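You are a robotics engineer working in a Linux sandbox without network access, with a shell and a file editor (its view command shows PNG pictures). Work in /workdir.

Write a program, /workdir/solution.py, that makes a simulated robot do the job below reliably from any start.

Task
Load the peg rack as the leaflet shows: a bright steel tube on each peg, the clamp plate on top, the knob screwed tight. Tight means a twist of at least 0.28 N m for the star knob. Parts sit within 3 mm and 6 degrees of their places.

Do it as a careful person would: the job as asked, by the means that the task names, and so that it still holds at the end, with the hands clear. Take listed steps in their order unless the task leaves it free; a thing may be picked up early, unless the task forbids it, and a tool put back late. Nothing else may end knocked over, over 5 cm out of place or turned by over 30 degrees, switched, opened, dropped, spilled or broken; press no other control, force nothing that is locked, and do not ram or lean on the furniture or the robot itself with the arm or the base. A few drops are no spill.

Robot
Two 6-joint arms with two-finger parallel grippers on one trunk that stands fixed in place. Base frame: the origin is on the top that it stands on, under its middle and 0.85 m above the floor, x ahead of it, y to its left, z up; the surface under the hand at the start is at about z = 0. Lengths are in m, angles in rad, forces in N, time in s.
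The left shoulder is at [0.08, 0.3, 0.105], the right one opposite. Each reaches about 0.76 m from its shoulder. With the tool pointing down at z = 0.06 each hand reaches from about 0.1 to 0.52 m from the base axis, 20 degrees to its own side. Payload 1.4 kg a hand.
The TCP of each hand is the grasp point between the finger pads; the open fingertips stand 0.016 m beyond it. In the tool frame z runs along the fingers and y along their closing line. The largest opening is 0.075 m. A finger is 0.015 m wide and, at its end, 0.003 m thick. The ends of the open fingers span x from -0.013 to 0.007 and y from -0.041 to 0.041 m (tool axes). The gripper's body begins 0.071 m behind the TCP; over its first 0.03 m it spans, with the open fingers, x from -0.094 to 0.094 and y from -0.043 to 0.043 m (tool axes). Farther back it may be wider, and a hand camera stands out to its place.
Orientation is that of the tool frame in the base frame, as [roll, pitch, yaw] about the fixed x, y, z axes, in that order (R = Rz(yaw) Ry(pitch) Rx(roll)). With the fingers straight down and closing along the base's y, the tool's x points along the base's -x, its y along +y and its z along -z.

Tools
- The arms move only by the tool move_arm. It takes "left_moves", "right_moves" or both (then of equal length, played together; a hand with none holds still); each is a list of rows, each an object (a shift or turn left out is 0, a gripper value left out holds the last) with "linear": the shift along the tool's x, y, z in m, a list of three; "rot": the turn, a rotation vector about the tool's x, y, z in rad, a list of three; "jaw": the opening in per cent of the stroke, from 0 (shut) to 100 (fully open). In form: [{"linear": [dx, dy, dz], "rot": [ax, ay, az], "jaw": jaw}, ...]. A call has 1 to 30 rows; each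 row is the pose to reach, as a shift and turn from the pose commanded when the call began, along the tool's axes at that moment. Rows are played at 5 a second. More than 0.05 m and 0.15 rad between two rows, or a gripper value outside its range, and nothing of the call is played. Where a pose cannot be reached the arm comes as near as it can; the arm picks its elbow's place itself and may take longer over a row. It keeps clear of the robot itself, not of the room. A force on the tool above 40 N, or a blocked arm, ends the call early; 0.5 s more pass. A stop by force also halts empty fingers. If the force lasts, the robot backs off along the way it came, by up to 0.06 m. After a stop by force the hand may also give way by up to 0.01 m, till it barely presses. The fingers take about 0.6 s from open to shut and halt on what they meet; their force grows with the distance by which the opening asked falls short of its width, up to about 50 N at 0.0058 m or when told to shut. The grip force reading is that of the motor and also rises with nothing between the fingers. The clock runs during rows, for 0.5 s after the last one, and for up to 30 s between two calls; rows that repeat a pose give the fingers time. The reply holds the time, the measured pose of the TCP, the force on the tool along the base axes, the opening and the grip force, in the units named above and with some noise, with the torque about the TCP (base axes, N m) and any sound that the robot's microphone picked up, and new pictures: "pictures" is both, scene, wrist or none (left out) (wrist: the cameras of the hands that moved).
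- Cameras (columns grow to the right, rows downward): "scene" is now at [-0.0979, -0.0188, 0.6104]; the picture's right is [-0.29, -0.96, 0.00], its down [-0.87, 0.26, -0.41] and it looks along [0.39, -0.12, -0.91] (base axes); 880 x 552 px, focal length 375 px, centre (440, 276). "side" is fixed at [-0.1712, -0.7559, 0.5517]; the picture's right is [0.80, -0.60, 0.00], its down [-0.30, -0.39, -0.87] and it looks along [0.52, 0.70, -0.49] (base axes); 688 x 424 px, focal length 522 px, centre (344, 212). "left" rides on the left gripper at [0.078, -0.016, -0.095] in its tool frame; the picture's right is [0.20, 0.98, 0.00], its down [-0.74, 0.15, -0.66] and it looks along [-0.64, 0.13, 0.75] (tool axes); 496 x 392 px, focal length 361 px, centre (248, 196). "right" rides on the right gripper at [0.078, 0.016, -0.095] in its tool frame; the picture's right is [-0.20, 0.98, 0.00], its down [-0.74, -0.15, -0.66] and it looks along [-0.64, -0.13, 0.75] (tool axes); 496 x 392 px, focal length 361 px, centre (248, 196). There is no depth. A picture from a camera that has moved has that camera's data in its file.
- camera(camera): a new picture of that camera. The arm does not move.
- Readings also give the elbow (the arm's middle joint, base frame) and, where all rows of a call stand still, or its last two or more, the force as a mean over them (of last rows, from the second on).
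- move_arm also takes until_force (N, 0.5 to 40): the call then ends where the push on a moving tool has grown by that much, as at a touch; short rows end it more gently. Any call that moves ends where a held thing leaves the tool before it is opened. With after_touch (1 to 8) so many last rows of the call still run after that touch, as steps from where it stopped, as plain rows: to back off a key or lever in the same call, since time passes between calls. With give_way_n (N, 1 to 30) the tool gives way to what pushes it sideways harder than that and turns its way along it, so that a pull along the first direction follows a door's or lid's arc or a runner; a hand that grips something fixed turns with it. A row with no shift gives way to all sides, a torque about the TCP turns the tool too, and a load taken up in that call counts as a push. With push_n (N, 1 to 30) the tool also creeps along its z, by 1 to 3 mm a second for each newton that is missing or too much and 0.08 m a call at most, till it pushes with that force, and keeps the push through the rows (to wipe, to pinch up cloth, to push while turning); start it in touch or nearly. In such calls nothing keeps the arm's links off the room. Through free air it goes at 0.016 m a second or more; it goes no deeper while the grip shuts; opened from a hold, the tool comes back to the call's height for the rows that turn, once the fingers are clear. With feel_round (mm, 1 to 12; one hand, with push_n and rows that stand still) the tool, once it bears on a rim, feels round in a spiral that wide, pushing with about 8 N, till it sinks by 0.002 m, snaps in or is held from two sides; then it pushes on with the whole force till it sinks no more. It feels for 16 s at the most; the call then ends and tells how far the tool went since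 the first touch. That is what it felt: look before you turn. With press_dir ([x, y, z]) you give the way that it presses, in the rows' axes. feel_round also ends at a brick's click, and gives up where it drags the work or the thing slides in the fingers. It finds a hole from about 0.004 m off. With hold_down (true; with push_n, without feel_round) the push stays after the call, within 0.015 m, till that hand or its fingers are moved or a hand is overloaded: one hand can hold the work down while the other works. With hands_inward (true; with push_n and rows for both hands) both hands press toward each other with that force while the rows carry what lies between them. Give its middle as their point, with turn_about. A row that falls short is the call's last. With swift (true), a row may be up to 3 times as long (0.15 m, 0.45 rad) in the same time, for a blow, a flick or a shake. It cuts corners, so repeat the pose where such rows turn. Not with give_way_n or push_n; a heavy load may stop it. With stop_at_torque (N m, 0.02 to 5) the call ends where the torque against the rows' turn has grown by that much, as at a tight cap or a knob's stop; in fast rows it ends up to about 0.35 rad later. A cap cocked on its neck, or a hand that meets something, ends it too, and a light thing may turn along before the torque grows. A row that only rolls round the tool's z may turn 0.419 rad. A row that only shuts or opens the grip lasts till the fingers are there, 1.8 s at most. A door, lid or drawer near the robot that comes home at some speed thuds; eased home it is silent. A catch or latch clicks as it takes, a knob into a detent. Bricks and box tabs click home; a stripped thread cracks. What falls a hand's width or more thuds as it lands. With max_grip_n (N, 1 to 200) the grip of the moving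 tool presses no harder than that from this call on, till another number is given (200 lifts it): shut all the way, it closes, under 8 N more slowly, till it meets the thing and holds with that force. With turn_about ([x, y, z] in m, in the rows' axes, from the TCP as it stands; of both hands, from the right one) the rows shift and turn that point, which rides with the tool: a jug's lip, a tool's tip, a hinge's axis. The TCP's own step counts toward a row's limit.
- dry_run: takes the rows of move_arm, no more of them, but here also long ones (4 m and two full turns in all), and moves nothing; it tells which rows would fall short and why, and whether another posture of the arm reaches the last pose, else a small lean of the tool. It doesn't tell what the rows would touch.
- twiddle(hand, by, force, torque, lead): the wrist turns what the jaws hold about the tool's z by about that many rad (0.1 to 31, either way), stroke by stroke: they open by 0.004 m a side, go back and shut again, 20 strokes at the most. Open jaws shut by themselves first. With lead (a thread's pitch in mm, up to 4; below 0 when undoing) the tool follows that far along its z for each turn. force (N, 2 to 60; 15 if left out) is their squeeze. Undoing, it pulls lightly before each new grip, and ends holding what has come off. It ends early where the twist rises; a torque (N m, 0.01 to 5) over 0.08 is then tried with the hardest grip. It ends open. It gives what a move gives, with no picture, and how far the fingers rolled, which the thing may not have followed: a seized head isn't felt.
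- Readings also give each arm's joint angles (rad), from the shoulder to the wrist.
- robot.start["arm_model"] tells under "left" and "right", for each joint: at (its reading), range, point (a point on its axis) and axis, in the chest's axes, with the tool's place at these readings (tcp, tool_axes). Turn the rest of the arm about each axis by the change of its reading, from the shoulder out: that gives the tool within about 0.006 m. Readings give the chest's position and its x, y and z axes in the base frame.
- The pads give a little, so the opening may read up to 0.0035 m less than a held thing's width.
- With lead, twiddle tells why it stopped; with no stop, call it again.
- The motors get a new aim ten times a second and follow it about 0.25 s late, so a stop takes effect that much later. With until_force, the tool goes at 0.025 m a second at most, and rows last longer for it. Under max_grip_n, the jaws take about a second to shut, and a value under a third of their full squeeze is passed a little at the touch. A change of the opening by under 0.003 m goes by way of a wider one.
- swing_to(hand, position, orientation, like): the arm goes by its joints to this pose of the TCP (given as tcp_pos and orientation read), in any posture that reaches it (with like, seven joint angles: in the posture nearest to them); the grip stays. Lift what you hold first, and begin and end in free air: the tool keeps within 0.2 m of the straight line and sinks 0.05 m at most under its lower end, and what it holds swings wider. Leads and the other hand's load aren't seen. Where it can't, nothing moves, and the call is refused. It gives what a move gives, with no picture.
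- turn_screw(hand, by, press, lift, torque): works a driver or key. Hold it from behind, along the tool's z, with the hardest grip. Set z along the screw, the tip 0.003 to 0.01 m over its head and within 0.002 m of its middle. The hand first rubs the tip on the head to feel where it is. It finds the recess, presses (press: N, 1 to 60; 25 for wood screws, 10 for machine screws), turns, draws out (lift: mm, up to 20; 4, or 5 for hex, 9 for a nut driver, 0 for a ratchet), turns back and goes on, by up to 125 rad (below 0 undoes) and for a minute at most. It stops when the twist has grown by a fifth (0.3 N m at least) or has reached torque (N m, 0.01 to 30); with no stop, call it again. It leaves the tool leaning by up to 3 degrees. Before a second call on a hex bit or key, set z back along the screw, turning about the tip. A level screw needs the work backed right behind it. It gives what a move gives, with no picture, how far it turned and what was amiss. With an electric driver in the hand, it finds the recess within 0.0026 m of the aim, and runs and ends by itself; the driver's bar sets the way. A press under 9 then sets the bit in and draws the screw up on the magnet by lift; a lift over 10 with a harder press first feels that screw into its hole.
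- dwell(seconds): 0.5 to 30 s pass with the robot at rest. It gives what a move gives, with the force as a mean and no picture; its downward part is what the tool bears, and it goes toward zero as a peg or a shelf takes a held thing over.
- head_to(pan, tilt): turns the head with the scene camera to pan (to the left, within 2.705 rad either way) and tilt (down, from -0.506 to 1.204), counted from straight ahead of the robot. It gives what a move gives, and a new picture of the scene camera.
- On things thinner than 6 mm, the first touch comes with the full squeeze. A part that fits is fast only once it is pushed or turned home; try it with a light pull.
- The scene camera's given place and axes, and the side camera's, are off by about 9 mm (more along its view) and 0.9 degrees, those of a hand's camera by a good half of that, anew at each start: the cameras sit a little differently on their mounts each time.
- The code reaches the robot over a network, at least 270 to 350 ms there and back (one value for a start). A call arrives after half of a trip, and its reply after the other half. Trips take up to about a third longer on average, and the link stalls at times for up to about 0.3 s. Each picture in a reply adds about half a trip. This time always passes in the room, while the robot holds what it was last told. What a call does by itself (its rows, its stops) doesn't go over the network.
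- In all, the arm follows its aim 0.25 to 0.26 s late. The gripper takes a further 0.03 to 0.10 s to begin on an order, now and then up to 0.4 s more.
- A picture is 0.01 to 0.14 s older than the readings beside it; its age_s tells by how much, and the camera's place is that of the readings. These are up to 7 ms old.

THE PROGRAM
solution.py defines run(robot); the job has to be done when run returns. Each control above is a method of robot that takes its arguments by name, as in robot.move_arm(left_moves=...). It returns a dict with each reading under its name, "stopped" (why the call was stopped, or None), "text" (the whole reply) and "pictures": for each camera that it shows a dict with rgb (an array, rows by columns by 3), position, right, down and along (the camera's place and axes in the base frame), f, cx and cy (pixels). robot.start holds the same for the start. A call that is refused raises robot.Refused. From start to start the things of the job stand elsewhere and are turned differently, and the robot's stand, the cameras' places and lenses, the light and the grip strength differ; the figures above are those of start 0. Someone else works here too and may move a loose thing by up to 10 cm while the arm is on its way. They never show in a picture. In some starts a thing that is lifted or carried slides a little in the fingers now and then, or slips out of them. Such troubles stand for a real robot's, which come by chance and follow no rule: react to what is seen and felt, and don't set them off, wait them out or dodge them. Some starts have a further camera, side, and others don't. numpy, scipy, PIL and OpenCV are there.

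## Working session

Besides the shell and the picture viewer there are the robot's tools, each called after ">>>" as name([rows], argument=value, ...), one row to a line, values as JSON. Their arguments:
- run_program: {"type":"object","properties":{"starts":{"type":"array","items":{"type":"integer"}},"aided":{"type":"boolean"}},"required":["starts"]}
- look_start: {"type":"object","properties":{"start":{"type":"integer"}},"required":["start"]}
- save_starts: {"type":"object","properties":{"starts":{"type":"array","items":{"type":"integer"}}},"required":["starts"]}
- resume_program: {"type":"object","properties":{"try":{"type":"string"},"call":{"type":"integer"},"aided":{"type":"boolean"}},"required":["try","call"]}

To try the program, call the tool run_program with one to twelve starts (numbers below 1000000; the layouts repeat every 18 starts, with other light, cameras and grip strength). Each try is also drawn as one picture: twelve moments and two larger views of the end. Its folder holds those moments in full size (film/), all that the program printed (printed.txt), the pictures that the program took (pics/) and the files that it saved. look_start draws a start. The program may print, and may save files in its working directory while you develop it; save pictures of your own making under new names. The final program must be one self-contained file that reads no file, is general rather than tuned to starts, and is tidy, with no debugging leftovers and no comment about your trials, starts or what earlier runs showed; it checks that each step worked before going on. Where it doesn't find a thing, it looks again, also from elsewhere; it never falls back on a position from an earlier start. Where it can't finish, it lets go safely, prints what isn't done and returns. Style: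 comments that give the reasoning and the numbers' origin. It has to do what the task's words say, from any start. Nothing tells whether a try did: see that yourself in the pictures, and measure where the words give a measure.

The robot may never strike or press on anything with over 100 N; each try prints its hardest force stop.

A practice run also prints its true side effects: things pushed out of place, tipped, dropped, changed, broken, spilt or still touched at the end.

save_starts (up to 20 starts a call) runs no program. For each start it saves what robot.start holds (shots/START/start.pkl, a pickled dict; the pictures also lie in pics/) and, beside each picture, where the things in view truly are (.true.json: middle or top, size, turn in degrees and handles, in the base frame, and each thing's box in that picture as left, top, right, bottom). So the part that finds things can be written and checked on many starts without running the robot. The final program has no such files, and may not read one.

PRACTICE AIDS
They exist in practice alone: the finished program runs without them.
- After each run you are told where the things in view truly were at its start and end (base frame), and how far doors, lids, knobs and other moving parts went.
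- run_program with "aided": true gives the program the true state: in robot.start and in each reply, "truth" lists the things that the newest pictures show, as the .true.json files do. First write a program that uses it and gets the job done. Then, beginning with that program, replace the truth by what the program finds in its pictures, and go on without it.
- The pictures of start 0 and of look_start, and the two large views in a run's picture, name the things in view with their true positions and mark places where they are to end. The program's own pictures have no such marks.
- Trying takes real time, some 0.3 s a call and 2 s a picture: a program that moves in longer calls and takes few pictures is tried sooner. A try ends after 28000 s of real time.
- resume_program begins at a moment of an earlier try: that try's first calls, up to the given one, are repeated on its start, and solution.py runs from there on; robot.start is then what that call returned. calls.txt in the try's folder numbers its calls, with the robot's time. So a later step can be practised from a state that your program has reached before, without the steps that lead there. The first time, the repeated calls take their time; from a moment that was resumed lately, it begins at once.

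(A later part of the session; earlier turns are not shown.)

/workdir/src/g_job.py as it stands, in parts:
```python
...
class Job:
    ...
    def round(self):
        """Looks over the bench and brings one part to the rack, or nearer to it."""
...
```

```bash
cd /workdir; cat src/f_plan.py; cat dev/build.sh dev/dbg.py dev/L dev/S
```

```text
# ----------------------------------------------------------------------------------- planning

# The robot's own mast and the feet of its arms.
TRUNK = Thing(Kind("trunk", None, [(0, 0, 58, 0, 45), (0, 0, 25, 0, 700),
                                    (60, 300, 62, 0, 150), (60, -300, 62, 0, 150)]), np.eye(4))
SPINS = np.arange(36) * np.pi / 18
APPROACH, CLOSE = 0.05, 0.033   # the hand looks at a part from this far back along its fingers
LIFT = 0.04


def clearances(bench, middles, radii, ignore=()):
    """How far sets of balls stay from the ground, from each known thing and, last, from clutter."""
    near = abs((middles[..., :2] - bench.board[:2, 3]) @ bench.board[:2, :2]) - BOARD_HALF
    board = np.maximum(near.max(-1), middles[..., Z] - BOARD_TOP)
    gaps = [np.minimum(middles[..., Z], board)]
    for thing in [TRUNK, bench.rack] + bench.mounted + bench.loose:
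        if not any(thing is other for other in ignore):
            local, gap = apply(inv(thing.T), middles), np.inf
            for x, y, radius, low, high in thing.kind.bulk:
                out = np.hypot(local[..., X] - x, local[..., Y] - y) - radius
                up = abs(local[..., Z] - (low + high) / 2) - (high - low) / 2
                gap = np.minimum(gap, np.hypot(np.maximum(out, 0), np.maximum(up, 0))
                                 + np.minimum(np.maximum(out, up), 0))
            gaps.append(gap)
    cells = np.moveaxis((middles - CELLS[0, 0, 0]) / CELL, -1, 0)
    gaps.append(map_coordinates(bench.distance, cells, order=1, mode="nearest"))
    return np.stack([(gap - radii).min(-1) for gap in gaps], -1)


def crowding(gaps, margin):
    """A cost that is 0 with the margin kept and 1 at a touch, and grows fast beyond."""
    return (np.maximum(1 - gaps / margin, 0) ** 2 + 200 * np.maximum(-gaps, 0)).sum(-1)


def posture_cost(bench, arm, poses, gap, ignore=()):
    """The cost of passing through tool poses (last axis), and the joint angles for them.

    Clutter is known from one side only and so too large: it costs, but doesn't forbid.
    """
    q = arm.solve(poses, 0.035)
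    cost = np.full(q.shape[:-2], np.inf)
    able = ~np.isnan(q).any((-1, -2))
    if able.any():
        gaps = clearances(bench, *arm.balls(q[able], gap), ignore).min(-2)
        room = np.minimum(q[able] - LOWEST, HIGHEST - q[able]).min(-2)
        cramped = (np.maximum(1 - room / 0.2, 0) ** 2).sum(-1)
        cost[able] = np.where(gaps[:, :-1].min(-1) > 0, crowding(gaps, 0.012) + 0.5 * cramped, np.inf)
    return cost, q


def load_balls(part):
    """Balls that fill a part in the hand."""
    balls = []
    for x, y, radius, low, high in part.kind.bulk:
        size = min(radius, max((high - low) / 2, 0.012))
        ring = around(12) * (radius - size) if radius - size > 0.004 else np.zeros((1, 2))
        heights = np.linspace(low + size / 2, high - size / 2, int((high - low) / 0.02) + 1)
        balls += [(x + u, y + v, z, size * 1.1) for u, v in ring for z in heights]
    balls = np.array(balls)
    return np.c_[apply(part.T, balls[:, :3]), balls[:, 3]]


def route(bench, arm, goal, gap):
    """A smooth joint path to goal that keeps clear of everything, timed as rows.

    It is a Bezier curve whose inner points are found by sampling round the best so far.
    """
    random = np.random.default_rng(0)
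    load = load_balls(arm.load) if arm.load else np.zeros((0, 4))

    def curves(inner, count):
        t = np.linspace(0, 1, count)[:, None]
        ends = np.broadcast_to([arm.aim, goal], inner.shape[:-2] + (2, 6))
        points = np.concatenate([ends[..., :1, :], inner, ends[..., 1:, :]], -2)
        return ([1, 4, 6, 4, 1] * t ** np.arange(5) * (1 - t) ** np.arange(4, -1, -1)) @ points

    def costs(inner):
        q = curves(inner, 28)
        middles, radii = arm.balls(q, gap, load)
        out = links(q * [0, 1, 1, 1, 0, 0])[1][..., X, 3:] - WRIST_OUT + 0.025
        gaps = np.concatenate([out, clearances(bench, middles, radii)], -1)
        # Next to the ends the hand is among things by design; from there it must win room.
        way = norm(np.diff(middles[:, :, [5, 3, 0]], axis=1), axis=-1).max(-1)
        margin = 0.025 if len(arm.viewpoints) > 1 else 0.045
        crowd = crowding(gaps, margin)
        least = gaps[:, 1:-1, :-1] - np.minimum(gaps[:, :1, :-1], 0)   # no tighter than it stands now
        return (way * (1 + 8 * (crowd[:, 1:] + crowd[:, :-1]))).sum(1), least.min((1, 2))

    straight = np.linspace(arm.aim, goal, 5)[1:4]
    inner = straight - np.linspace(0, 1.5, 7)[:, None, None] * [0, 0.35, 0, 0.2, 0, 0]   # ever higher arcs
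    scatter = np.array([0.15, 0.15, 0.15, 0.2, 0.1, 0.15])
    for attempt in range(8):
        cost, least = costs(np.clip(inner, LOWEST + 0.03, HIGHEST - 0.03, out=inner))
        order = np.argsort(cost)
        best, clear = inner[order[0]], least[order[0]]
        if attempt > 1 and clear > 0.01:
            break
        leaders = inner[order[:4]]
        inner = np.r_[leaders, np.repeat(leaders, 7, 0) + scatter * 0.8 ** attempt * random.normal(size=(28, 3, 6))]
    log('route',arm.hand,attempt,round(clear,4),round(cost.min(),2))  #D
    if clear < -0.003:
        raise Setback(f"no clear way for the {arm.hand} arm")
    path = curves(best, 80)
    # The joints trail their commands unequally, which bends the path in step with the speed. So
    # that is 0.16 m/s in the open and a quarter of it next to things, and eases in and out.
    room = clearances(bench, *arm.balls(path[1:], gap, load)).min(-1)
    way = np.r_[0, np.cumsum(stride(path, 0.032, 0.11) / np.clip(room / 0.05, 0.25, 1) + 1e-6)]
    speed = np.ones(int(way[-1]) + 4)
    speed[[0, -1]], speed[[1, -2]] = 0.3, 0.65
    marks = np.cumsum(speed) / speed.sum() * way[-1]
    return np.stack([np.interp(marks, way, joint) for joint in path.T], -1)


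def grips(kind):
    """The tool's poses in a part's frame, for each tilt about the line on which the fingers close."""
    tilts = np.radians(kind.tilts)
    # A tilted finger crosses the part aslant, so it takes hold farther from the end.
    return tilts, shift(z=kind.grip - kind.slant * abs(tilts)) @ turn(Y, tilts) @ DOWN @ shift(z=-kind.beyond)


def pick_options(bench, arm, thing):
    """Cost, joint angles over the part, and the part's frame for each (end, tilt, spin) of a grip."""
    kind, T = thing.kind, thing.T
    if kind is not PLATE:   # spin 0 closes the fingers level
        T = T @ turn(Z, np.arctan2(T[Z, Y], T[Z, X]) if abs(T[Z, Z]) < 0.95 else 0)
    ends = [T, T @ DOWN] if kind is TUBE and T[Z, Z] < 0.5 else [T]
    frames = np.array(ends)[:, None, None] @ turn(Z, SPINS)
    tools = frames @ grips(kind)[1][:, None]
    poses = np.stack([tools, tools @ shift(z=-APPROACH / 2), shift(z=LIFT) @ tools, tools @ shift(z=-APPROACH)], -3)
    poses[(tools[..., Z, Z] > -0.5) | (abs(tools[..., Z, Y]) > 0.3)] = np.nan
    cost, q = posture_cost(bench, arm, poses, kind.width + 0.012)
    for failed in arm.failures:   # what has not worked is tried again only when there is nothing else
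        cost = cost + 2 * np.exp(-2 * norm(q[..., -1, :] - failed, axis=-1))
    return cost + 0.3 * (1 + tools[..., Z, Z]) + 2 * tools[..., Z, Y] ** 2, q[..., -1, :], frames[:, 0]


def place_options(bench, arm, thing, slot):
    """Cost and joint angles over the slot for each (tilt, spin) with which the part can go there."""
    tilts, held = grips(thing.kind)
    tools = slot.T @ turn(Z, SPINS) @ held[:, None]
    poses = [tools @ turn(Z, angle) for angle in (0.6, 1.2)] if slot.screwed else []
    poses = np.stack(poses + [shift(z=height) @ tools for height in (0, slot.hover / 2, slot.hover)], -3)
    poses[(tools[..., Z, Z] > -0.5) | (slot.screwed & (tilts != 0))[:, None]] = np.nan
    cost, q = posture_cost(bench, arm, poses, thing.kind.width + 0.008)
    # Tilted toward its camera's side, the hand sees the rack from low down, and so less of it.
    return cost + 0.6 * (1 + tools[..., Z, Z]) + np.maximum(-tilts - 0.3, 0)[:, None], q[..., -1, :]


class Slot:
    """Where a part is to go. Lowered from hover, it first meets something at entry (heights over T)."""

    def __init__(self, T, entry=0.0, hover=0.04, turns=36, screwed=False, cost=0.0):
        self.T, self.entry, self.hover, self.screwed, self.cost = T, entry, hover, screwed, cost
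        self.turns = turns   # in how many of the SPINS the part fits


class Plan:
    """The cheapest way for an arm to take a thing to a slot."""

    def __init__(self, arm, thing, slot, picks, places, near=None):
        (pick_cost, pick_q, frames), (place_cost, place_q) = picks, places
        spins = np.arange(len(SPINS))
        fits = (spins[:, None] - spins) % (len(SPINS) // slot.turns) == 0
        travel = abs(pick_q[..., None, :] - place_q[:, None]).sum(-1)
        cost = pick_cost[..., None] + place_cost[:, None] + 0.03 * travel + np.where(fits, slot.cost, np.inf)
        if near is not None:
            cost = cost + 1.5 * abs(pick_q - near).sum(-1)[..., None]
        cost = np.where(np.isnan(cost), np.inf, cost)
        end, tilt, spin, last = np.unravel_index(cost.argmin(), cost.shape)
        self.arm, self.thing, self.slot, self.cost = arm, thing, slot, cost.min()
        self.frame, self.grip = frames[end, spin], grips(thing.kind)[1][tilt]
        self.over_part, self.over_slot = pick_q[end, tilt, spin], place_q[tilt, last]
        self.info = (round(float(self.cost),2),round(float(pick_cost[end,tilt,spin]),2),round(float(place_cost[tilt,last]),2),thing.kind.tilts[tilt])  #D


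def best_plan(bench, arms, things, slots, near=None):
    plans = []
    for arm in arms:
        picks = [(thing, pick_options(bench, arm, thing)) for thing in things]
        picks = [pick for pick in picks if np.isfinite(pick[1][0]).any()]
        for slot in slots if picks else ():
            places = place_options(bench, arm, picks[0][0], slot)
            plans += [Plan(arm, thing, slot, options, places, near) for thing, options in picks]
    return min((plan for plan in plans if np.isfinite(plan.cost)), key=lambda plan: plan.cost, default=None)


#!/bin/bash
# build.sh [True|False|final] [experiment.py]
cd /workdir
if [ "$1" = final ]; then cat src/[a-z]_*.py | grep -v '  #D$' > solution.py
else (cat src/[a-z]_*.py $2 dev/dbg.py; echo "USE_TRUTH = ${1:-False}") > solution.py; fi
python3 -m py_compile solution.py && wc -l solution.py


import pickle, time, traceback
np.set_printoptions(precision=3, suppress=True, linewidth=200, legacy='1.25')
AIDED = False
_S = dict(n=0, t=0, truth=None, calls=0, shots=[])
def log(*a):
    with open('log.txt', 'a') as f: print(f"{_S['calls']:3d} {_S['t']:5.0f}", *a, file=f)
def shot(name, view, shapes, poses, extra=None):
    k = 2; im = cv2.resize(np.clip(view.image[..., ::-1], 0, 255).astype(np.uint8), None, fx=k, fy=k, interpolation=cv2.INTER_CUBIC)
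    if shapes:
        free = view.free; view.free = np.ones_like(free) if name != 'sight' else free
        e = view.edges(shapes, poses); view.free = free
        if len(e.cues):
            off, w = view.match(e, 1)
            for p, g in zip(e.pixels, (w > .2) & (abs(off) < 1)): cv2.circle(im, tuple(((p + .5) * k - .5).round().astype(int).tolist()), 1, (0, 255, 255) if g else (0, 0, 255), -1)
    cv2.imwrite(f"d{_S['calls']:03d}_{name}.jpg", im, [1, 88])
    def plain(o):
        if isinstance(o, Thing): return (o.kind.name, o.T)
        if isinstance(o, (list, tuple)): return [plain(i) for i in o]
        return o
    _S['shots'].append(dict(name=name, call=_S['calls'], pic=_S['pic'], pose=view.pose, poses=poses, extra=plain(extra), truth=_S['truth']))
def from_truth(job):
    b = job.bench; out = []; K = {'bright tube': TUBE, 'clamp plate': PLATE, 'star knob': KNOB}
    rk = [t for t in _S['truth'] if t['name'] == 'peg rack']
    r = b.rack.place[:2]; true = np.array(rk[0]['centre'][:2]) if rk else np.array([round((r[0] - .025) / .05) * .05 + .025, round((r[1] - .02) / .05) * .05 + .02])
    a = (np.arctan2(b.board[1, 0], b.board[0, 0]) % np.pi) - np.pi / 2
    for t in _S['truth']:
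        if t['name'] in K and (norm(np.array(t['centre'][:2]) - true) > .07 or t['name'] == 'star knob'):
            k = K[t['name']]; T = shift(*r) @ turn(Z, a) @ shift(*-true) @ shift(*t['centre'])
            mine = [m for m in b.loose if m.kind is k and norm(m.place - T[:3, 3]) < .012]
            if mine and (k is not TUBE or t['tilt'] > 20): out.append(mine[0]); continue
            if k is TUBE: T = T @ turn(Z, np.radians(t['yaw'] + 90)) @ turn(Y, np.radians(t['tilt']) * (t['tilt'] < 150))
            else: T = T @ turn(Z, np.radians(t['yaw'])) @ turn(X, np.radians(t['tilt']))
            out.append(Thing(k, T))
    return out
def st(arm, tag):
    r = arm.reply; T = arm.tool()
    log(tag, 'tcp', (T[:3, 3] * 1000).round(1), 'q5', round(arm.q[5], 3), 'c-q', ((arm.command - arm.q) * 1000).round(), 'F', r[arm.hand + '_ft_force'], 'M', r[arm.hand + '_ft_torque'], 'gap', arm.gap,
        [(t['centre'][2], t['yaw']) for t in r.get('truth') or [] if t['name'] in ('star knob', 'clamp plate')] if r.get('pictures') else '', r['stopped'])
if 'TIGHT' not in globals(): TIGHT = lambda *a: 0
class _Proxy:
    def __init__(s, robot): s.r = robot; s.start = robot.start; s.Refused = robot.Refused; s.trail = []
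    def __getattr__(s, name):
        def call(**kw):
            r = getattr(s.r, name)(**kw); _S['calls'] += 1; _S['t'] = r.get('time_s', _S['t'])
            if r.get('pictures'): _S['truth'] = r.get('truth'); _S['pic'] = list(r['pictures'].values())[0]
            if name == 'head_to': _S['shots'].append(dict(name='head', call=_S['calls'], pic=_S['pic'], truth=_S['truth']))
            s.trail.append((name, kw, {k: v for k, v in r.items() if k != 'pictures'}))
            heard = [l for l in r['text'].split('\n') if any(w in l.lower() for w in ('sound', 'heard', 'thud', 'short', 'microphone'))]
            if r.get('stopped') or heard: log('REPLY', name, r.get('stopped'), heard)
            return r
        return call
_run = run
def run(robot):
    global AIDED
    AIDED = bool(robot.start.get('truth')) and USE_TRUTH
    p = _Proxy(robot); t = time.process_time()
    try: _run(p)
    except Exception: log(traceback.format_exc()); print(traceback.format_exc()[-400:])
    finally:
        log('cpu', round(time.process_time() - t))
        pickle.dump(_S['shots'], open('shots.pkl', 'wb')); pickle.dump(p.trail, open('trail.pkl', 'wb'))
#!/bin/bash
# L rundir [first plan number]
grep -v -E 'survey|route| pre | at |mount' runs/$1/log.txt | cut -c1-${3:-260} | sed 's/  */ /g; s/ 0\. 0\. 0\. 0\. 0\. 0\. \]/]/' | awk -v k=${2:-0} '/PLAN/{n++} n>=k'
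#!/bin/bash
# summary of setbacks and plans for run dirs
for d in "$@"; do echo "== $d $(tail -1 runs/$d/printed.txt | cut -c1-80) $(grep cpu runs/$d/log.txt | tail -1)"; grep -E "SETBACK|Traceback|REPLY.*heard" runs/$d/log.txt | cut -c1-150; done
```

```bash
cd /workdir; cat src/g_job.py
```

```text
# ------------------------------------------------------------------------------------ the job

PLATE_FOOT = DISC_TOP + TUBE.height - 0.010   # the plugs under its pads reach 10 mm into the tubes
KNOB_FOOT = PLATE_FOOT + PLATE.height
LEAD_IN = 0.007   # the knob slides this far over the stud before its thread begins
PITCH = 0.0015
# Twists in N m, over what the wrist reads while the knob runs free. Once the knob is down they
# grow by TWIST_RATE for each radian. The task asks for 0.28, and from 0.7 on the loose rack turns.
TWIST_ENOUGH, TWIST_AIM, TWIST_RATE = 0.40, 0.52, 1.6
PLUMB = np.array([0, 0, -1.0])
PATIENCE = 8   # setbacks after which the job is given up


class Job:
    def __init__(self, robot):
        self.robot, self.bench = robot, Bench()
        self.arms = [Arm(robot, "left"), Arm(robot, "right")]
        self.head_mount = np.eye(4)
        self.twists = []

    # Looking over the bench

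    def travel(self, arm, goal, gap=None, look=False):
        arm.offset, arm.refuge = np.zeros(6), None
        path = route(self.bench, arm, goal, max(gap or 0, arm.gap))
        arm.move(path, gap, rest=2 if look else 0, look=look)

    def park(self, arm):
        if abs(arm.q - PARK).max() > 0.1:
            self.travel(arm, PARK)

    def begin(self):
        """Raises both hands straight out of whatever they hang over, folds the arms back, and
        finds the kit."""
        for arm in self.arms:
            raised = arm.q - [0, 0.35, 0, 0.2, 0, 0]
            arm.move(np.r_[np.linspace(arm.q, raised, 7), np.linspace(raised, PARK, 16)], STROKE, rest=0)
            arm.take_over()
        pan = self.robot.start["head pan, tilt"][0]
        for turned in (0, -0.4, 0.4, -0.8, 0.8):
            view = self.head_view(pan + turned)
            mount = self.bench.find_kit(view)
            if mount is not None:
                self.head_mount = mount
                return
        raise Setback("the rack was not found")

    def head_view(self, pan):
        view = View(self.robot.head_to(pan=float(pan), tilt=1.05)["pictures"]["scene"])
        view.pose = view.pose @ self.head_mount
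        return view

    def survey(self):
        """Looks where the loose parts and everything else stand now."""
        bench = self.bench
        for arm in self.arms:
            self.park(arm)
        view = self.head_view(np.arctan2(bench.rack.place[Y], bench.rack.place[X] + 0.15))
        bench.loose = []
        for thing in [bench.rack] + bench.mounted:
            view.hide(view.silhouette(thing, 1))

        def wanted(places):
            away = abs(places - bench.rack.place)
            return within_reach(places) & (away[:, X] < 0.28) & (away[:, Y] < 0.6)

        for kind, count in () if AIDED else [(k, self.missing(k)) for k in (KNOB, PLATE, TUBE)]:
            bench.loose += bench.search(view, kind, count, wanted) if count else []
        if AIDED: bench.loose = from_truth(self)  #D
        log('survey',[(t.kind.name[:2],t.place.round(3),round(t.T[2,2],1)) for t in bench.loose])  #D
        bench.map_clutter(view)

    # Looking at the rack with a hand camera

    def sight(self, arm, part=None, in_hand=False):
        """Fits the rack, what is on it and one more part to the arm's last picture.

        That calibrates the arm, and corrects the part's pose: in the tool's frame if it is in the
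        hand, else in the base frame.
        """
        view, things = arm.view(), [self.bench.rack] + self.bench.mounted
        shapes = [thing.kind.shape for thing in things + [part] if thing]
        prior = np.eye(12)
        if in_hand:   # it can slide and pivot between the flat fingers, but hardly move across them
            prior[6:, 6:] = spread(0.004, 0.001, 0.004, 0.01, part.kind.pivot, 0.2)
        else:         # on the rack it can only sit too high, or turned
            prior[6:, 6:] = spread(0.0005, 0.0005, 0.004, 0.01, 0.01, 0.3)

        def poses(x):
            back = inv(view.pose @ nudge(x))
            fixed = [back @ thing.T for thing in things]
            return fixed + [(inv(arm.mount()) if in_hand else back) @ part.moved(x[6:])] if part else fixed

        def fit(search):
            start = np.zeros(12)
            if search:
                slid, _ = view.slide(view.edges(shapes[:len(things)], poses(start)), 75, 3)
                start[3:5] = slid[1] / view.focal, -slid[0] / view.focal
            if part:
                start[6:] = self.first_guess(view, part, poses(start)[-1], in_hand)
            prior[:6, :6] = arm.prior(arm.camera)
            x, covariance, borne, seen = view.fit(shapes, poses, prior, start, (8, 6, 4, 3, 2, 1.5, 1, 1))
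            log('sight',arm.hand,'x',(x*1000).round(1),'n',borne.astype(int),(borne/np.maximum(seen,1)).round(2))  #D
            shot('sight',view,shapes,poses(x),(arm.mount(),arm.gap,arm.q,things,part and part.kind.name,part and part.T,in_hand))  #D
            rack_share = borne[:len(things)].sum() / max(seen[:len(things)].sum(), 60)
            return x, covariance, rack_share, borne[-1] / max(seen[-1], 10)

        x, covariance, rack_share, part_share = fit(search=len(arm.viewpoints) < 3)
        if rack_share < 0.55:   # the rack may have been pushed
            arm.doubt = arm.doubt + UNCALIBRATED / 4
            x, covariance, rack_share, part_share = fit(search=True)
        if rack_share < 0.5:
            raise Setback(f"the {arm.hand} camera does not make out the rack")
        arm.learn(arm.camera, x[:6], covariance[:6, :6])
        if part:
            if part_share < 0.45:
                raise Setback(f"the {part.kind.name} is not seen where it should be")
            part.T = part.moved(x[6:])

    def first_guess(self, view, part, seen, in_hand):
        """Where to begin the fit of a part that may have slid in the fingers or been turned."""
        if in_hand:
            guesses = [(x, 0, z, 0, pivot, 0) for x in np.arange(-12, 13, 3) * MM for z in np.arange(-12, 13, 3) * MM
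                       for pivot in np.arange(-3, 4) * part.kind.pivot * 1.5]
        else:
            guesses = [(0, 0, z, 0, 0, spin) for z in np.arange(-4, 5, 2) * MM
                       for spin in (np.arange(-4, 4) * np.pi / 28 if part.kind is KNOB else [0])]
        parent, shape = seen @ inv(part.T), [part.kind.shape]
        scores = [view.slide(view.edges(shape, [parent @ part.moved(np.array(x))]), 2, 2)[1]
                  - 3 * norm(x[:3]) - 0.2 * abs(x[4]) for x in guesses]
        return guesses[np.argmax(scores)]

    def viewpoint(self, arm, target):
        """Joint angles from which the hand camera sees target from high up, unlike those before."""
        leans = turn(Y, np.radians([-45, -30, -15, 0, 15, 30, 45]))[:, None]
        aim = apply(arm.mount(), np.array([0, -0.2, 1]) * np.array([[0.22], [0.26], [0.32], [0.4]]))
        poses = shift(*target) @ turn(Z, SPINS[::2, None, None]) @ leans @ DOWN @ shift(*-aim.T)
        cost, q = posture_cost(self.bench, arm, poses[..., None, :, :], STROKE)
        q = q[..., 0, :]
        cost = cost + 0.2 * abs(q[..., 5]) + 0.2 * abs(q[..., 4]) + [0, 0.2, 0.5, 1]
        for earlier in arm.viewpoints:
            cost = cost + 2 * np.exp(-norm(q - earlier, axis=-1))
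        cost = np.where((poses[..., Z, 3] > 0.185) & np.isfinite(cost), cost, np.inf)
        return q.reshape(-1, 6)[cost.argmin()] if np.isfinite(cost.min()) else None

    def calibrate(self, arm):
        """Three views of the rack from unlike postures tell the arm's errors apart."""
        while len(arm.viewpoints) < 3:
            q = self.viewpoint(arm, self.bench.rack.place + [0, 0, 0.03])
            if q is None:
                raise Setback(f"the {arm.hand} hand cannot get a view of the rack")
            self.travel(arm, q, STROKE, look=True)
            self.sight(arm)
            arm.viewpoints.append(q)

    # Taking a part

    def find_again(self, arm, thing):
        """Measures the thing, and what stands round it, in the hand camera's picture."""
        bench, view, found = self.bench, arm.view(), None
        for other in [bench.rack] + bench.mounted:
            view.hide(view.silhouette(other, 1))
        near = [other for other in bench.loose if norm(other.place - thing.place) < 0.08]
        for other in sorted(near, key=lambda other: norm(other.place - view.pose[:3, 3])):
            if view.shows(view.project(other.place[None]))[0] or other is thing:
                seen = bench.pick_out(view, bench.spot(view, other.kind, [other.place], 36, 2), 1, 2, 0.003)
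                log('again',other is thing,[(round(s.score,2),((s.place-other.place)*1000).round(1),s.T[:3,2].round(2)) for s in seen])  #D
                if other is thing: shot('again',view,[s.kind.shape for s in seen],[inv(view.pose)@s.T for s in seen],(arm.mount(),arm.gap,arm.q,thing,bench.board))  #D
                if seen and seen[0].score > 0.4:
                    other.T, found = seen[0].T, found or other is thing
        if not found:
            bench.loose.remove(thing)
            raise Setback(f"the {thing.kind.name} is not where it was seen")

    def approach(self, plan):
        """Brings the open fingers round the plan's part. Returns the plan as it was adapted."""
        bench, arm, thing, kind = self.bench, plan.arm, plan.thing, plan.thing.kind
        self.travel(arm, plan.over_part, kind.width + 0.012, look=True)
        for looks in range(5):
            self.find_again(arm, thing)
            plan = best_plan(bench, [arm], [thing], [plan.slot], arm.q)
            if plan is None:
                raise Setback(f"the {kind.name} cannot be gripped as it lies")
            tool = plan.frame @ plan.grip
            way = change(arm.tool(), tool @ shift(z=-CLOSE))
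            log('replan',plan.info,(way*1000).round())  #D
            if norm(way[:3]) > 0.035 or norm(way[3:]) > 0.25:
                self.travel(arm, plan.over_part, look=True)
                continue
            # The fingers open as wide as keeps them clearest of both the part and its neighbours.
            gaps = kind.width + np.array([0.008, 0.012, 0.018, 0.026])
            gap = gaps[np.argmin([posture_cost(bench, arm, tool @ shift(z=[0, -0.02]), gap)[0] for gap in gaps])]
            last = looks > 0 and norm(way[:3]) < 0.005
            arm.settle(tool @ shift(z=-CLOSE), tool[:3, Z], 0.0012, 3, gap=gap, look=not last)
            if last:
                arm.refuge = tool @ shift(z=-APPROACH)
                arm.move(arm.line(tool, 0.006))
                log('at',gap,(change(tool,arm.tool())*1000).round(1))  #D
                if norm(change(tool, arm.tool())[:3]) > 0.007:
                    raise Setback(f"the fingers are held up on their way round the {kind.name}")
                return plan
        raise Setback(f"the {kind.name} does not stay where it is")

    def take(self, plan):
        """Picks the plan's part up. Returns the plan as it was adapted."""
        plan = self.approach(plan)
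        arm, thing, kind = plan.arm, plan.thing, plan.thing.kind
        arm.move(gap=0, rest=2)
        log('grip',arm.gap,arm.reply[arm.hand+'_gripper_force'])  #D
        if not arm.grips(kind):
            raise Setback(f"the fingers missed the {kind.name}")
        # Shutting has centred the part and squared it to the fingers; it keeps its spin.
        held = inv(arm.tool()) @ plan.frame
        held[:3, :3] = (turn(X, np.arctan(held[Y, Z] / held[Z, Z]) * abs(held[Z, Z])) @ held)[:3, :3]
        held[Y, 3] = 0
        if kind is not TUBE:
            held = held @ inv(plan.frame) @ thing.T
        self.bench.loose.remove(thing)
        arm.load, arm.source = Thing(kind, held), arm.tool()
        arm.refuge = shift(z=LIFT) @ arm.source
        arm.move(arm.line(arm.refuge, 0.012), rest=0)
        if not arm.grips(kind):
            raise Setback(f"the {kind.name} slipped out")
        return plan

    # Putting it down

    def put(self, plan, on_rack):
        """Carries the held part to the slot and lowers it there, with a few newtons at the end."""
        arm, slot, part = plan.arm, plan.slot, plan.arm.load

        def tool_at(height):
            now = inv(slot.T) @ arm.tool() @ part.T
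            spin, step = np.arctan2(now[Y, X] - now[X, Y], now[X, X] + now[Y, Y]), 2 * np.pi / slot.turns
            if slot.turns < len(SPINS):
                spin = np.round(spin / step) * step
            return shift(z=height) @ slot.T @ turn(Z, spin) @ inv(part.T)

        def height():
            return (arm.tool() @ part.T)[Z, 3] - slot.T[Z, 3]

        self.travel(arm, arm.above(plan.over_slot, 0.035), look=on_rack)   # over the tubes' tops
        # If it catches, it is tried again a little to either side, first along the camera's view,
        # which is what the pictures tell least well.
        for aside in np.array([(0, 0), (0, 0), (1.5, 0), (-1.5, 0), (0, 1.5), (0, -1.5), (3, 0), (-3, 0)]) * MM:
            if on_rack:
                self.sight(arm, part, in_hand=True)
                arm.settle(tool_at(slot.entry + 0.005), PLUMB, 0.002, 2, look=True)
                self.sight(arm, part, in_hand=True)
            top, arm.refuge = tool_at(slot.entry + 0.004), tool_at(slot.hover)
            top[:2, 3] += top[:2, :2] @ aside
            arm.settle(top, PLUMB, 0.0007 if on_rack else 0.002)
            log('over',((arm.tool()-top)[:3,3]*1000).round(1))  #D
            for depth in (slot.entry - 0.012, -0.004) if slot.entry > 0.015 else (-0.004,):
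                arm.move(arm.line(shift(z=depth - slot.entry - 0.004) @ top, 0.004))
                log('down',round(depth,3),round(height(),4),((arm.tool()-top)[:3,3]*1000).round(1),arm.reply[arm.hand+'_ft_force'])  #D
                if height() > depth + 0.008:
                    break
            if height() < part.kind.seated or not on_rack:
                return
            self.withdraw(arm)
        raise Setback(f"the {part.kind.name} does not go on")

    def release(self, arm):
        """Lets the part go and rises from it. Returns the part as it then stands."""
        part = Thing(arm.load.kind, arm.tool() @ arm.load.T)
        arm.move(gap=part.kind.width + 0.008, rest=3)
        arm.load = None
        self.withdraw(arm)
        return part

    def spare_slots(self, thing):
        """Free places on the ground, near the rack, where a part can be stood up or handed over."""
        bench, kind = self.bench, thing.kind
        spots = bench.rack.place + np.mgrid[-0.12:0.121:0.02, -0.26:0.261:0.02, 0:1].reshape(3, -1).T
        radius = kind.bulk[:, 2].max()
        levels = bench.level(spots[:, None, :2] + around(8) * (radius + 0.008))
        spots[:, Z] = levels[:, 0]
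        middles = spots[:, None] + [0, 0, 0.02]
        room = clearances(bench, middles, np.array([radius]), [thing])[:, 1:].min(1)
        cost = np.where((np.ptp(levels, axis=1) == 0) & (room > 0.012),
                        20 * np.maximum(0.05 - room, 0) + norm(spots - bench.rack.place, axis=1), np.inf)
        slots = []
        while len(slots) < 8 and np.isfinite(cost.min()):
            spot = spots[cost.argmin()]
            slots.append(Slot(shift(*spot) @ shift(z=kind.height / 2), cost=cost.min()))
            cost[norm(spots - spot, axis=1) < 0.055] = np.inf
        return slots

    def relay(self, things, slots):
        """A plan that stands one of the things where a hand can take it on to one of the slots."""
        bench, plans = self.bench, []
        for thing in things:
            spares = self.spare_slots(thing)
            bench.loose.remove(thing)
            for spare in spares:
                bench.loose.append(Thing(thing.kind, spare.T))
                onward = best_plan(bench, self.arms, bench.loose[-1:], slots)
                spare.cost += onward.cost if onward else np.inf
                bench.loose.pop()
            bench.loose.append(thing)
            plans.append(best_plan(bench, self.arms, [thing], spares))
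        return min(filter(None, plans), key=lambda plan: plan.cost, default=None)

    def open_slots(self):
        """The kind of part that the leaflet asks for next, and where it may go."""
        rack, mounted = self.bench.rack.T, self.bench.mounted
        if self.missing(TUBE):
            seats = [rack @ shift(*peg * MM, DISC_TOP + TUBE.height / 2) for peg in PEGS]
            entry = PEG_TOP - DISC_TOP
            return TUBE, [Slot(seat, entry, entry + 0.012) for seat in seats
                          if all(norm(tube.place - seat[:3, 3]) > 0.02 for tube in mounted)]
        if self.missing(PLATE):
            entry = STUD_TOP - PLATE_FOOT - 0.008
            return PLATE, [Slot(rack @ shift(z=PLATE_FOOT + PLATE.height / 2), entry, entry + 0.012, turns=6)]
        seat = rack @ shift(z=STUD_TOP - LEAD_IN + KNOB.height / 2)
        return KNOB, [Slot(seat, LEAD_IN, LEAD_IN + 0.008, screwed=True)]

    def choose(self, things, slots):
        """The plan for this round: straight to the rack, or by way of a spare place if that is far easier."""
        plan = best_plan(self.bench, self.arms, things, slots)
        if plan is None or plan.cost > 2.5:
            relay = self.relay(things, slots)
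            if plan is None or (relay and relay.cost + 1 < plan.cost):
                plan = relay
        if plan is None:
            raise Setback(f"no hand can bring the {things[0].kind.name} to the rack")
        return plan

    def round(self):
        """Looks over the bench and brings one part to the rack, or nearer to it."""
        bench = self.bench
        self.survey()
        kind, slots = self.open_slots()
        things = [thing for thing in bench.loose if thing.kind is kind]
        if not things:
            raise Setback(f"no {kind.name} was found")
        if kind is KNOB and norm(things[0].place - slots[0].T[:3, 3]) < 0.015:
            return self.screw(self.back_to_knob(things[0], slots[0]), things[0])
        plan = self.choose(things, slots)
        while len(plan.arm.viewpoints) < 3:
            self.calibrate(plan.arm)
            plan = self.choose(things, slots)
        arm, slot = plan.arm, plan.slot
        log('PLAN',kind.name,arm.hand,plan.thing.place.round(3),'->',slot in slots,plan.slot.T[:3,3].round(3),plan.info,plan.over_part.round(2),plan.over_slot.round(2))  #D
        for other in self.arms:
            if other is not arm:
                self.park(other)
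        try:
            self.put(self.take(plan), slot in slots)
        except Setback:
            if arm.load is None or arm.grips(kind):   # a slip is no fault of the plan
                arm.failures.append(plan.over_part)
            raise
        if slot not in slots:
            bench.loose.append(self.release(arm))
        elif kind is KNOB:
            self.screw(arm, Thing(KNOB, slot.T))
        else:
            self.release(arm)
            part = Thing(kind, slot.T)
            self.sight(arm, part)
            log('seated',((part.T-plan.slot.T)[:3,3]*1000).round(1))  #D
            if part.place[Z] > slot.T[Z, 3] + 0.004:
                raise Setback(f"the {kind.name} sits too high")
            bench.mounted.append(Thing(kind, slot.T))

    # Screwing the knob down

    def about_stud(self, angle, sink=0.0):
        """The motion that turns something clockwise about the stud and lowers it."""
        rack = self.bench.rack.T
        return rack @ shift(z=-sink) @ turn(Z, -angle) @ inv(rack)

    def stroke(self, arm):
        """Turns the gripped knob as far as the wrist can. Returns whether it has come tight.

        The robot's own stop on torque is set off by the joints' friction, so the turn is made in
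        steps, each so short that it could not take the twist past TWIST_AIM.
        """
        start, angle, strained = arm.tool(arm.aim), 0.0, 0.0
        twist = 0.0
        while twist < TWIST_ENOUGH:
            step = (TWIST_AIM - twist) / TWIST_RATE
            angle += step
            q = arm.solve(self.about_stud(angle, PITCH * angle / (2 * np.pi)) @ start)
            if np.isnan(q).any():
                return False
            arm.move([q])
            self.twists.append(arm.reply[arm.hand + "_ft_torque"][Z])
            twist = max(self.twists[-1] - min(np.median(self.twists), 0.25), 0)
            if twist > .1: st(arm,'twist %.2f'%twist)  #D
            strained = strained + step if twist > 0.15 else 0
            if strained > 0.8:
                raise Setback("the rack turns with the knob")
        return True

    def screw(self, arm, knob):
        """Screws the knob down stroke by stroke. The hand holds it or is round it to begin with."""
        bench = self.bench
        seat = bench.rack.place[Z] + KNOB_FOOT + KNOB.height / 2
        for _ in range(60):
            tight = arm.load is not None and self.stroke(arm)
            arm.load = None
            arm.move(gap=KNOB.width + 0.016, rest=3, look=True)
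            self.sight(arm, knob)
            log('knob',((knob.place-[*bench.rack.place[:2],seat])*1000).round(1),np.round(self.twists[-4:],2),[(t['centre'], t['yaw'], t['tilt']) for t in _S['truth'] or [] if t['name'] == 'star knob'])  #D
            if tight:
                if knob.place[Z] > seat + 0.003:
                    raise Setback("the star knob binds before it is down")
                bench.mounted.append(knob)
                return self.withdraw(arm)
            # Back with open fingers, as far as the wrist goes; then a light push helps the thread catch.
            heading = arm.tool()[:2, Y]
            level = (shift(*bench.rack.place[:2], knob.place[Z]) @ turn(Z, np.arctan2(-heading[X], heading[Y]))
                     @ shift(z=KNOB.grip) @ DOWN @ shift(z=-KNOB.beyond))
            back = arm.solve(self.about_stud(-0.12 * np.arange(40)) @ level, 0.04)
            back = back[np.isfinite(back[:, 0])][:1] if np.isnan(back[:2]).all() else back[~np.isnan(back[:, 0]).cumsum().astype(bool)]
            arm.move(back, rest=0)
            arm.settle(arm.tool(arm.aim), PLUMB, 0.0015, 2)
            arm.refuge = shift(z=LEAD_IN + 0.008) @ arm.tool(arm.aim)
            arm.move(gap=0, rest=2)
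            if not arm.grips(KNOB):
                raise Setback("the fingers missed the star knob")
            arm.load, arm.source = Thing(KNOB, inv(arm.tool()) @ knob.T), None
        raise Setback("the star knob does not come tight")

    def back_to_knob(self, knob, slot):
        """Brings a hand round the knob that sits on the stud. Returns its arm."""
        options = [(*place_options(self.bench, arm, knob, slot), arm) for arm in self.arms]
        cost, q, arm = min(options, key=lambda option: option[0].min())
        if np.isinf(cost.min()):
            raise Setback("no hand can turn the star knob")
        self.calibrate(arm)
        self.travel(arm, q.reshape(-1, 6)[cost.argmin()], KNOB.width + 0.016, look=True)
        self.sight(arm, knob)
        return arm

    # When something has gone wrong

    def withdraw(self, arm):
        """Draws a hand back from close work."""
        refuge, arm.refuge = arm.refuge, None
        if refuge is not None:
            arm.move(arm.line(refuge), rest=2, look=True)

    def recover(self, arm):
        """Leaves the hand empty and in free air. A part goes back to where it was taken from."""
        if arm.load and arm.grips(arm.load.kind) and arm.source is not None:
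            self.withdraw(arm)
            self.travel(arm, arm.line(arm.source, start=shift(z=LIFT) @ arm.source)[0])
            arm.move(arm.line(arm.source, 0.004))
            arm.refuge = arm.source @ shift(z=-APPROACH)
        arm.move(gap=max(arm.gap, TUBE.width) + 0.008, rest=4)
        arm.load = None
        self.withdraw(arm)

    def missing(self, kind):
        """How many parts of a kind are not yet in their places."""
        return (len(PEGS) if kind is TUBE else 1) - sum(thing.kind is kind for thing in self.bench.mounted)


def run(robot):
    job = Job(robot)

    def attempt(step, *arguments):
        try:
            step(*arguments)
            return True
        except (Setback, robot.Refused) as setback:
            print("Setback:", setback)
            log('SETBACK',setback)  #D
            return False

    setbacks = 0 if attempt(job.begin) else PATIENCE
    while job.missing(KNOB) and setbacks < PATIENCE:
        if not attempt(job.round):
            setbacks += 1
            for arm in job.arms:
                any(attempt(job.recover, arm) for _ in range(3))
    for arm in job.arms:
        attempt(job.park, arm)
    left = [f"{job.missing(kind)} {kind.name}" for kind in (TUBE, PLATE, KNOB) if job.missing(kind)]
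    print("Not in place: " + ", ".join(left) if left else "The rack is loaded and the knob is tight.")
```

View /workdir/start0/pics/000_scene.png

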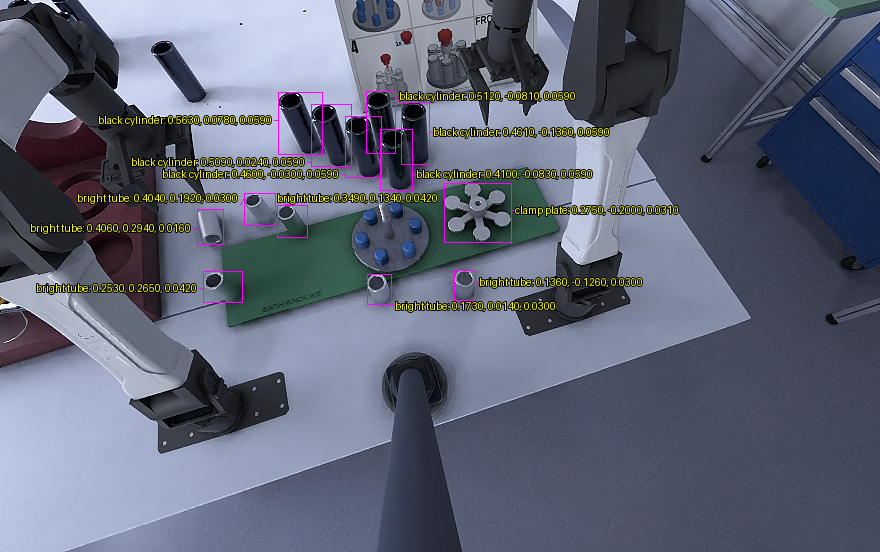

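```bash
cd /workdir; cat dev/t2.py dev/mock.py dev/util.py dev/mont.py; python3 - <<'E'
import json,glob
for s in range(18):
    th={}
    for f in glob.glob(f'shots/{s}/pics/*.true.json')+glob.glob(f'shots/{s+18}/pics/*.true.json'):
        d=json.load(open(f))
        d=d if isinstance(d,list) else d.get('things',d)
        for t in d:
            if t['name'] in('bright tube','star knob','clamp plate','peg rack'):
                c=t.get('centre') or t.get('middle')
                th[(t['name'][:2],round(c[0],2),round(c[1],2))]=(t.get('tilt'),t.get('yaw'))
    print(s,' '.join(f"{k[0]}({k[1]},{k[2]})"+(f"T{v[0]:.0f}/{v[1]:.0f}" if v[0] and v[0]>2 else '') for k,v in sorted(th.items())))
E
```

```text
from t1 import *
def truth(s):
    return [x for x in json.load(open(f'/workdir/shots/{s}/pics/000_scene.true.json'))['things'] if x['name'] in('bright tube','clamp plate','star knob')]
def test(f,s):
    v=View(loadpic(f));b=Bench();t=time.time();N=b.find_kit(v)
    if N is None: print(s,'no kit');return
    v.pose=v.pose@N;off=np.r_[b.rack.place[:2]-RK[s%18],0];TT=truth(s)
    v.hide(v.silhouette(b.rack,1))
    out=f'{s}';items=[]
    wanted=lambda G:within_reach(G)&(abs(G[:,0]-b.rack.place[0])<.27)&(abs(G[:,1]-b.rack.place[1])<.55)
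    for kind,name,n in((KNOB,'star knob',1),(PLATE,'clamp plate',1),(TUBE,'bright tube',8)):
        K=b.search(v,kind,n,wanted);out+=' |'
        for th in K:
            d=min([norm(th.place-off-x['centre']) for x in TT if x['name']==name]+[1])
            out+=f' {"L" if abs(th.T[2,2])<.9 else ""}{th.score:.2f}'+(f'[{d*1000:.0f}]' if d<.015 else '[X]')
            items.append((kind.shape,th.T,(0,255,255) if d<.015 else (0,0,255)))
    print(out,f'{time.time()-t:.0f}s');v.free[:]=1;cv2.imwrite(f'/workdir/v/s{s}.png',draw(v,items))
if __name__=='__main__':
  for s in map(int,sys.argv[1:]): test(f'/workdir/shots/{s}/pics/000_scene.png',s)
import sys,json,time,glob,pickle,os
sys.path.insert(0,'/workdir/dev');os.chdir('/tmp')
from util import loadpic
from mont import mont
exec(open('/workdir/solution.py').read())
log=lambda *a:print(*a)
RK=[(.275,-.03),(.275,-.13),(.225,-.13),(.275,-.03),(.275,-.08),(.275,-.03),(.275,.17),(.225,.02),(.275,-.03),(.275,-.43),(.275,-.43),(.275,-.03),(.275,-.13),(.275,-.13),(.225,.07),(.275,-.08),(.275,-.03),(.275,-.03)]
class R: pass
def mockjob(s,pic):
    r=R();r.start=pickle.load(open(f'/workdir/shots/{s}/start.pkl','rb'));j=Job(r);v=View(loadpic(pic));N=j.bench.find_kit(v);v.pose=v.pose@N
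    _S['truth']=json.load(open(f'/workdir/shots/{s}/pics/000_scene.true.json'))['things'];j.bench.loose=from_truth(j)
    t=time.time();j.bench.map_clutter(v);print('clutter',time.time()-t)
    for a in j.arms:a.q=PARK.copy()
    return j,v
if __name__=='__main__':
    j,v=mockjob(7,'/workdir/runs/005_start7/pics/007_scene.png');b=j.bench
    H=b.taken.sum(2)*CELL;cv2.imwrite('/workdir/v/a.png',cv2.resize(cv2.applyColorMap((H[::-1,::-1]*900).clip(0,255).astype(np.uint8),cv2.COLORMAP_JET),None,fx=4,fy=4,interpolation=0))
    for a in j.arms:
        for roll in (0,1.3,-1.3):
            q=j.viewpoint(a,b.rack.place+[0,0,.03],roll,.22);print(a.hand,q,a.tool(q)[:3,3]);t=time.time();p=route(b,a,q,STROKE);print(len(p),time.time()-t);a.q=q
    for k in range(8):
        t=time.time();kind,slots=j.open_slots();things=[x for x in b.loose if x.kind is kind];p=best_plan(b,j.arms,things,list(slots.values()))
        if p is None or p.cost>3: print('relay; direct',p and p.info);p=j.relay(things,list(slots.values()))
        print(kind.name,p.arm.hand,p.thing.place,p.thing.T[2,2].round(1),p.slot.T[:3,3],p.info,p.over_part,p.over_slot,round(time.time()-t,1))
        b.loose.remove(p.thing);p.arm.q=p.over_part;route(b,p.arm,p.over_slot,kind.width,load_balls(kind,inv(p.grip)))
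        key=next((k for k,s in slots.items() if s is p.slot),None)
        if key is None: b.loose.append(Thing(kind,p.slot.T));continue
        b.mounted.append(Thing(kind,p.slot.T))
        if kind is TUBE:j.filled.add(key)
        else:j.plate_on=True
import json,glob,cv2,numpy as np
def loadpic(f):
    d=json.load(open(f[:-4]+'.json'));d={k:np.array(v) if isinstance(v,list) else v for k,v in d.items()};d['rgb']=cv2.imread(f)[...,::-1].copy();return d
import sys,cv2,numpy as np
def mont(files,out,cols=2,scale=1.0):
    ims=[cv2.imread(f) if isinstance(f,str) else f for f in files]
    ims=[cv2.resize(i,None,fx=scale,fy=scale,interpolation=cv2.INTER_CUBIC if scale>1 else cv2.INTER_AREA) for i in ims]
    h=max(i.shape[0] for i in ims);w=max(i.shape[1] for i in ims)
    rows=(len(ims)+cols-1)//cols
    M=np.zeros((rows*h,cols*w,3),np.uint8)
    for k,i in enumerate(ims):
        M[k//cols*h:k//cols*h+i.shape[0],k%cols*w:k%cols*w+i.shape[1]]=i
    cv2.imwrite(out,M)
if __name__=='__main__':
    mont(sys.argv[4:],sys.argv[1],int(sys.argv[2]),float(sys.argv[3]))
0 br(0.14,-0.13) br(0.17,0.01) br(0.25,0.27) br(0.35,0.13) br(0.4,0.19) br(0.41,0.29)T90/98 cl(0.28,-0.2) st(0.16,-0.37)
1 br(0.14,-0.05) br(0.15,0.09)T90/-155 br(0.22,0.21) br(0.29,0.04) br(0.38,0.0) br(0.41,0.14) cl(0.28,-0.3) st(0.14,-0.39)
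2 br(0.13,0.05) br(0.17,-0.02) br(0.25,0.24) br(0.26,0.02) br(0.33,0.16) br(0.36,0.02)T90/92 cl(0.26,-0.29) pe(0.23,-0.13) st(0.23,-0.41)
3 br(0.14,0.18)T90/-92 br(0.15,0.12) br(0.19,0.33)T90/14 br(0.28,0.19) br(0.39,0.14) br(0.4,0.2) cl(0.32,-0.2) pe(0.28,-0.03) st(0.19,-0.36)
4 br(0.14,-0.16) br(0.15,0.05)T90/97 br(0.33,0.05) br(0.38,0.24) br(0.39,0.14) br(0.4,-0.05) cl(0.33,-0.38)T8/-90 pe(0.28,-0.08) st(0.18,-0.39)T64/42
5 br(0.15,-0.03) br(0.15,0.03) br(0.17,0.19) br(0.25,0.33) br(0.4,0.24) br(0.42,0.12) cl(0.2,-0.2)T9/1 pe(0.28,-0.03) st(0.33,-0.19)
6 br(0.15,0.46) br(0.2,0.51) br(0.29,0.54) br(0.31,0.45) br(0.32,0.36) br(0.38,0.24) cl(0.16,-0.0)T8/130 pe(0.28,0.17) st(0.21,-0.18)
7 br(0.1,0.09) br(0.11,-0.1) br(0.11,0.15)T90/101 br(0.27,0.31) br(0.3,0.38) br(0.35,0.16)T90/-87 cl(0.23,-0.15) st(0.18,-0.33)
8 br(0.14,0.16) br(0.17,-0.05) br(0.2,0.21) br(0.28,0.1) br(0.38,0.11) br(0.4,0.2) cl(0.34,-0.2)T9/-1 pe(0.28,-0.03) st(0.3,-0.38)
9 br(0.14,-0.18) br(0.17,-0.28) br(0.22,-0.08) br(0.33,-0.07)T90/-177 br(0.39,-0.39) br(0.41,-0.21) cl(0.17,-0.59)T8/95 st(0.29,-0.77)T90/8
10 br(0.16,-0.14) br(0.22,-0.09) br(0.28,-0.56) br(0.4,-0.15)T90/-7 br(0.41,-0.32)T90/-91 br(0.42,-0.19) cl(0.17,-0.6)T8/-175 st(0.3,-0.78)
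11 br(0.14,0.22) br(0.17,0.13) br(0.17,0.31)T90/43 br(0.29,0.33)T90/4 br(0.4,0.07) br(0.41,0.27) cl(0.31,-0.2) st(0.17,-0.1)
12 br(0.17,0.02) br(0.18,0.14) br(0.2,0.23) br(0.34,0.22) br(0.37,0.04) br(0.41,0.1) cl(0.22,-0.33) st(0.24,-0.5)
13 br(0.15,0.02)T90/93 br(0.16,-0.27) br(0.21,0.23) br(0.3,0.23) br(0.37,0.13) br(0.42,0.0) cl(0.33,-0.38) st(0.14,-0.13)
14 br(0.13,0.18) br(0.16,0.18) br(0.17,0.41) br(0.27,0.44)T90/179 br(0.3,0.32) br(0.36,0.21) cl(0.28,-0.24)T8/87 pe(0.23,0.07) st(0.11,-0.11)
15 br(0.14,0.0) br(0.15,0.12) br(0.32,0.26) br(0.35,0.12) br(0.38,0.05) br(0.41,0.13) cl(0.28,-0.25) pe(0.28,-0.08) st(0.33,-0.38)
16 br(0.14,-0.01) br(0.15,0.09)T90/89 br(0.17,-0.06) br(0.22,0.26) br(0.26,0.17) br(0.29,0.23) cl(0.33,-0.21) pe(0.28,-0.03) st(0.2,-0.2)
17 br(0.15,0.1)T90/87 br(0.17,0.03) br(0.18,0.18) br(0.26,0.32)T90/-1 br(0.39,0.14) br(0.41,0.21) cl(0.28,-0.2) pe(0.28,-0.03) st(0.31,-0.33)
```

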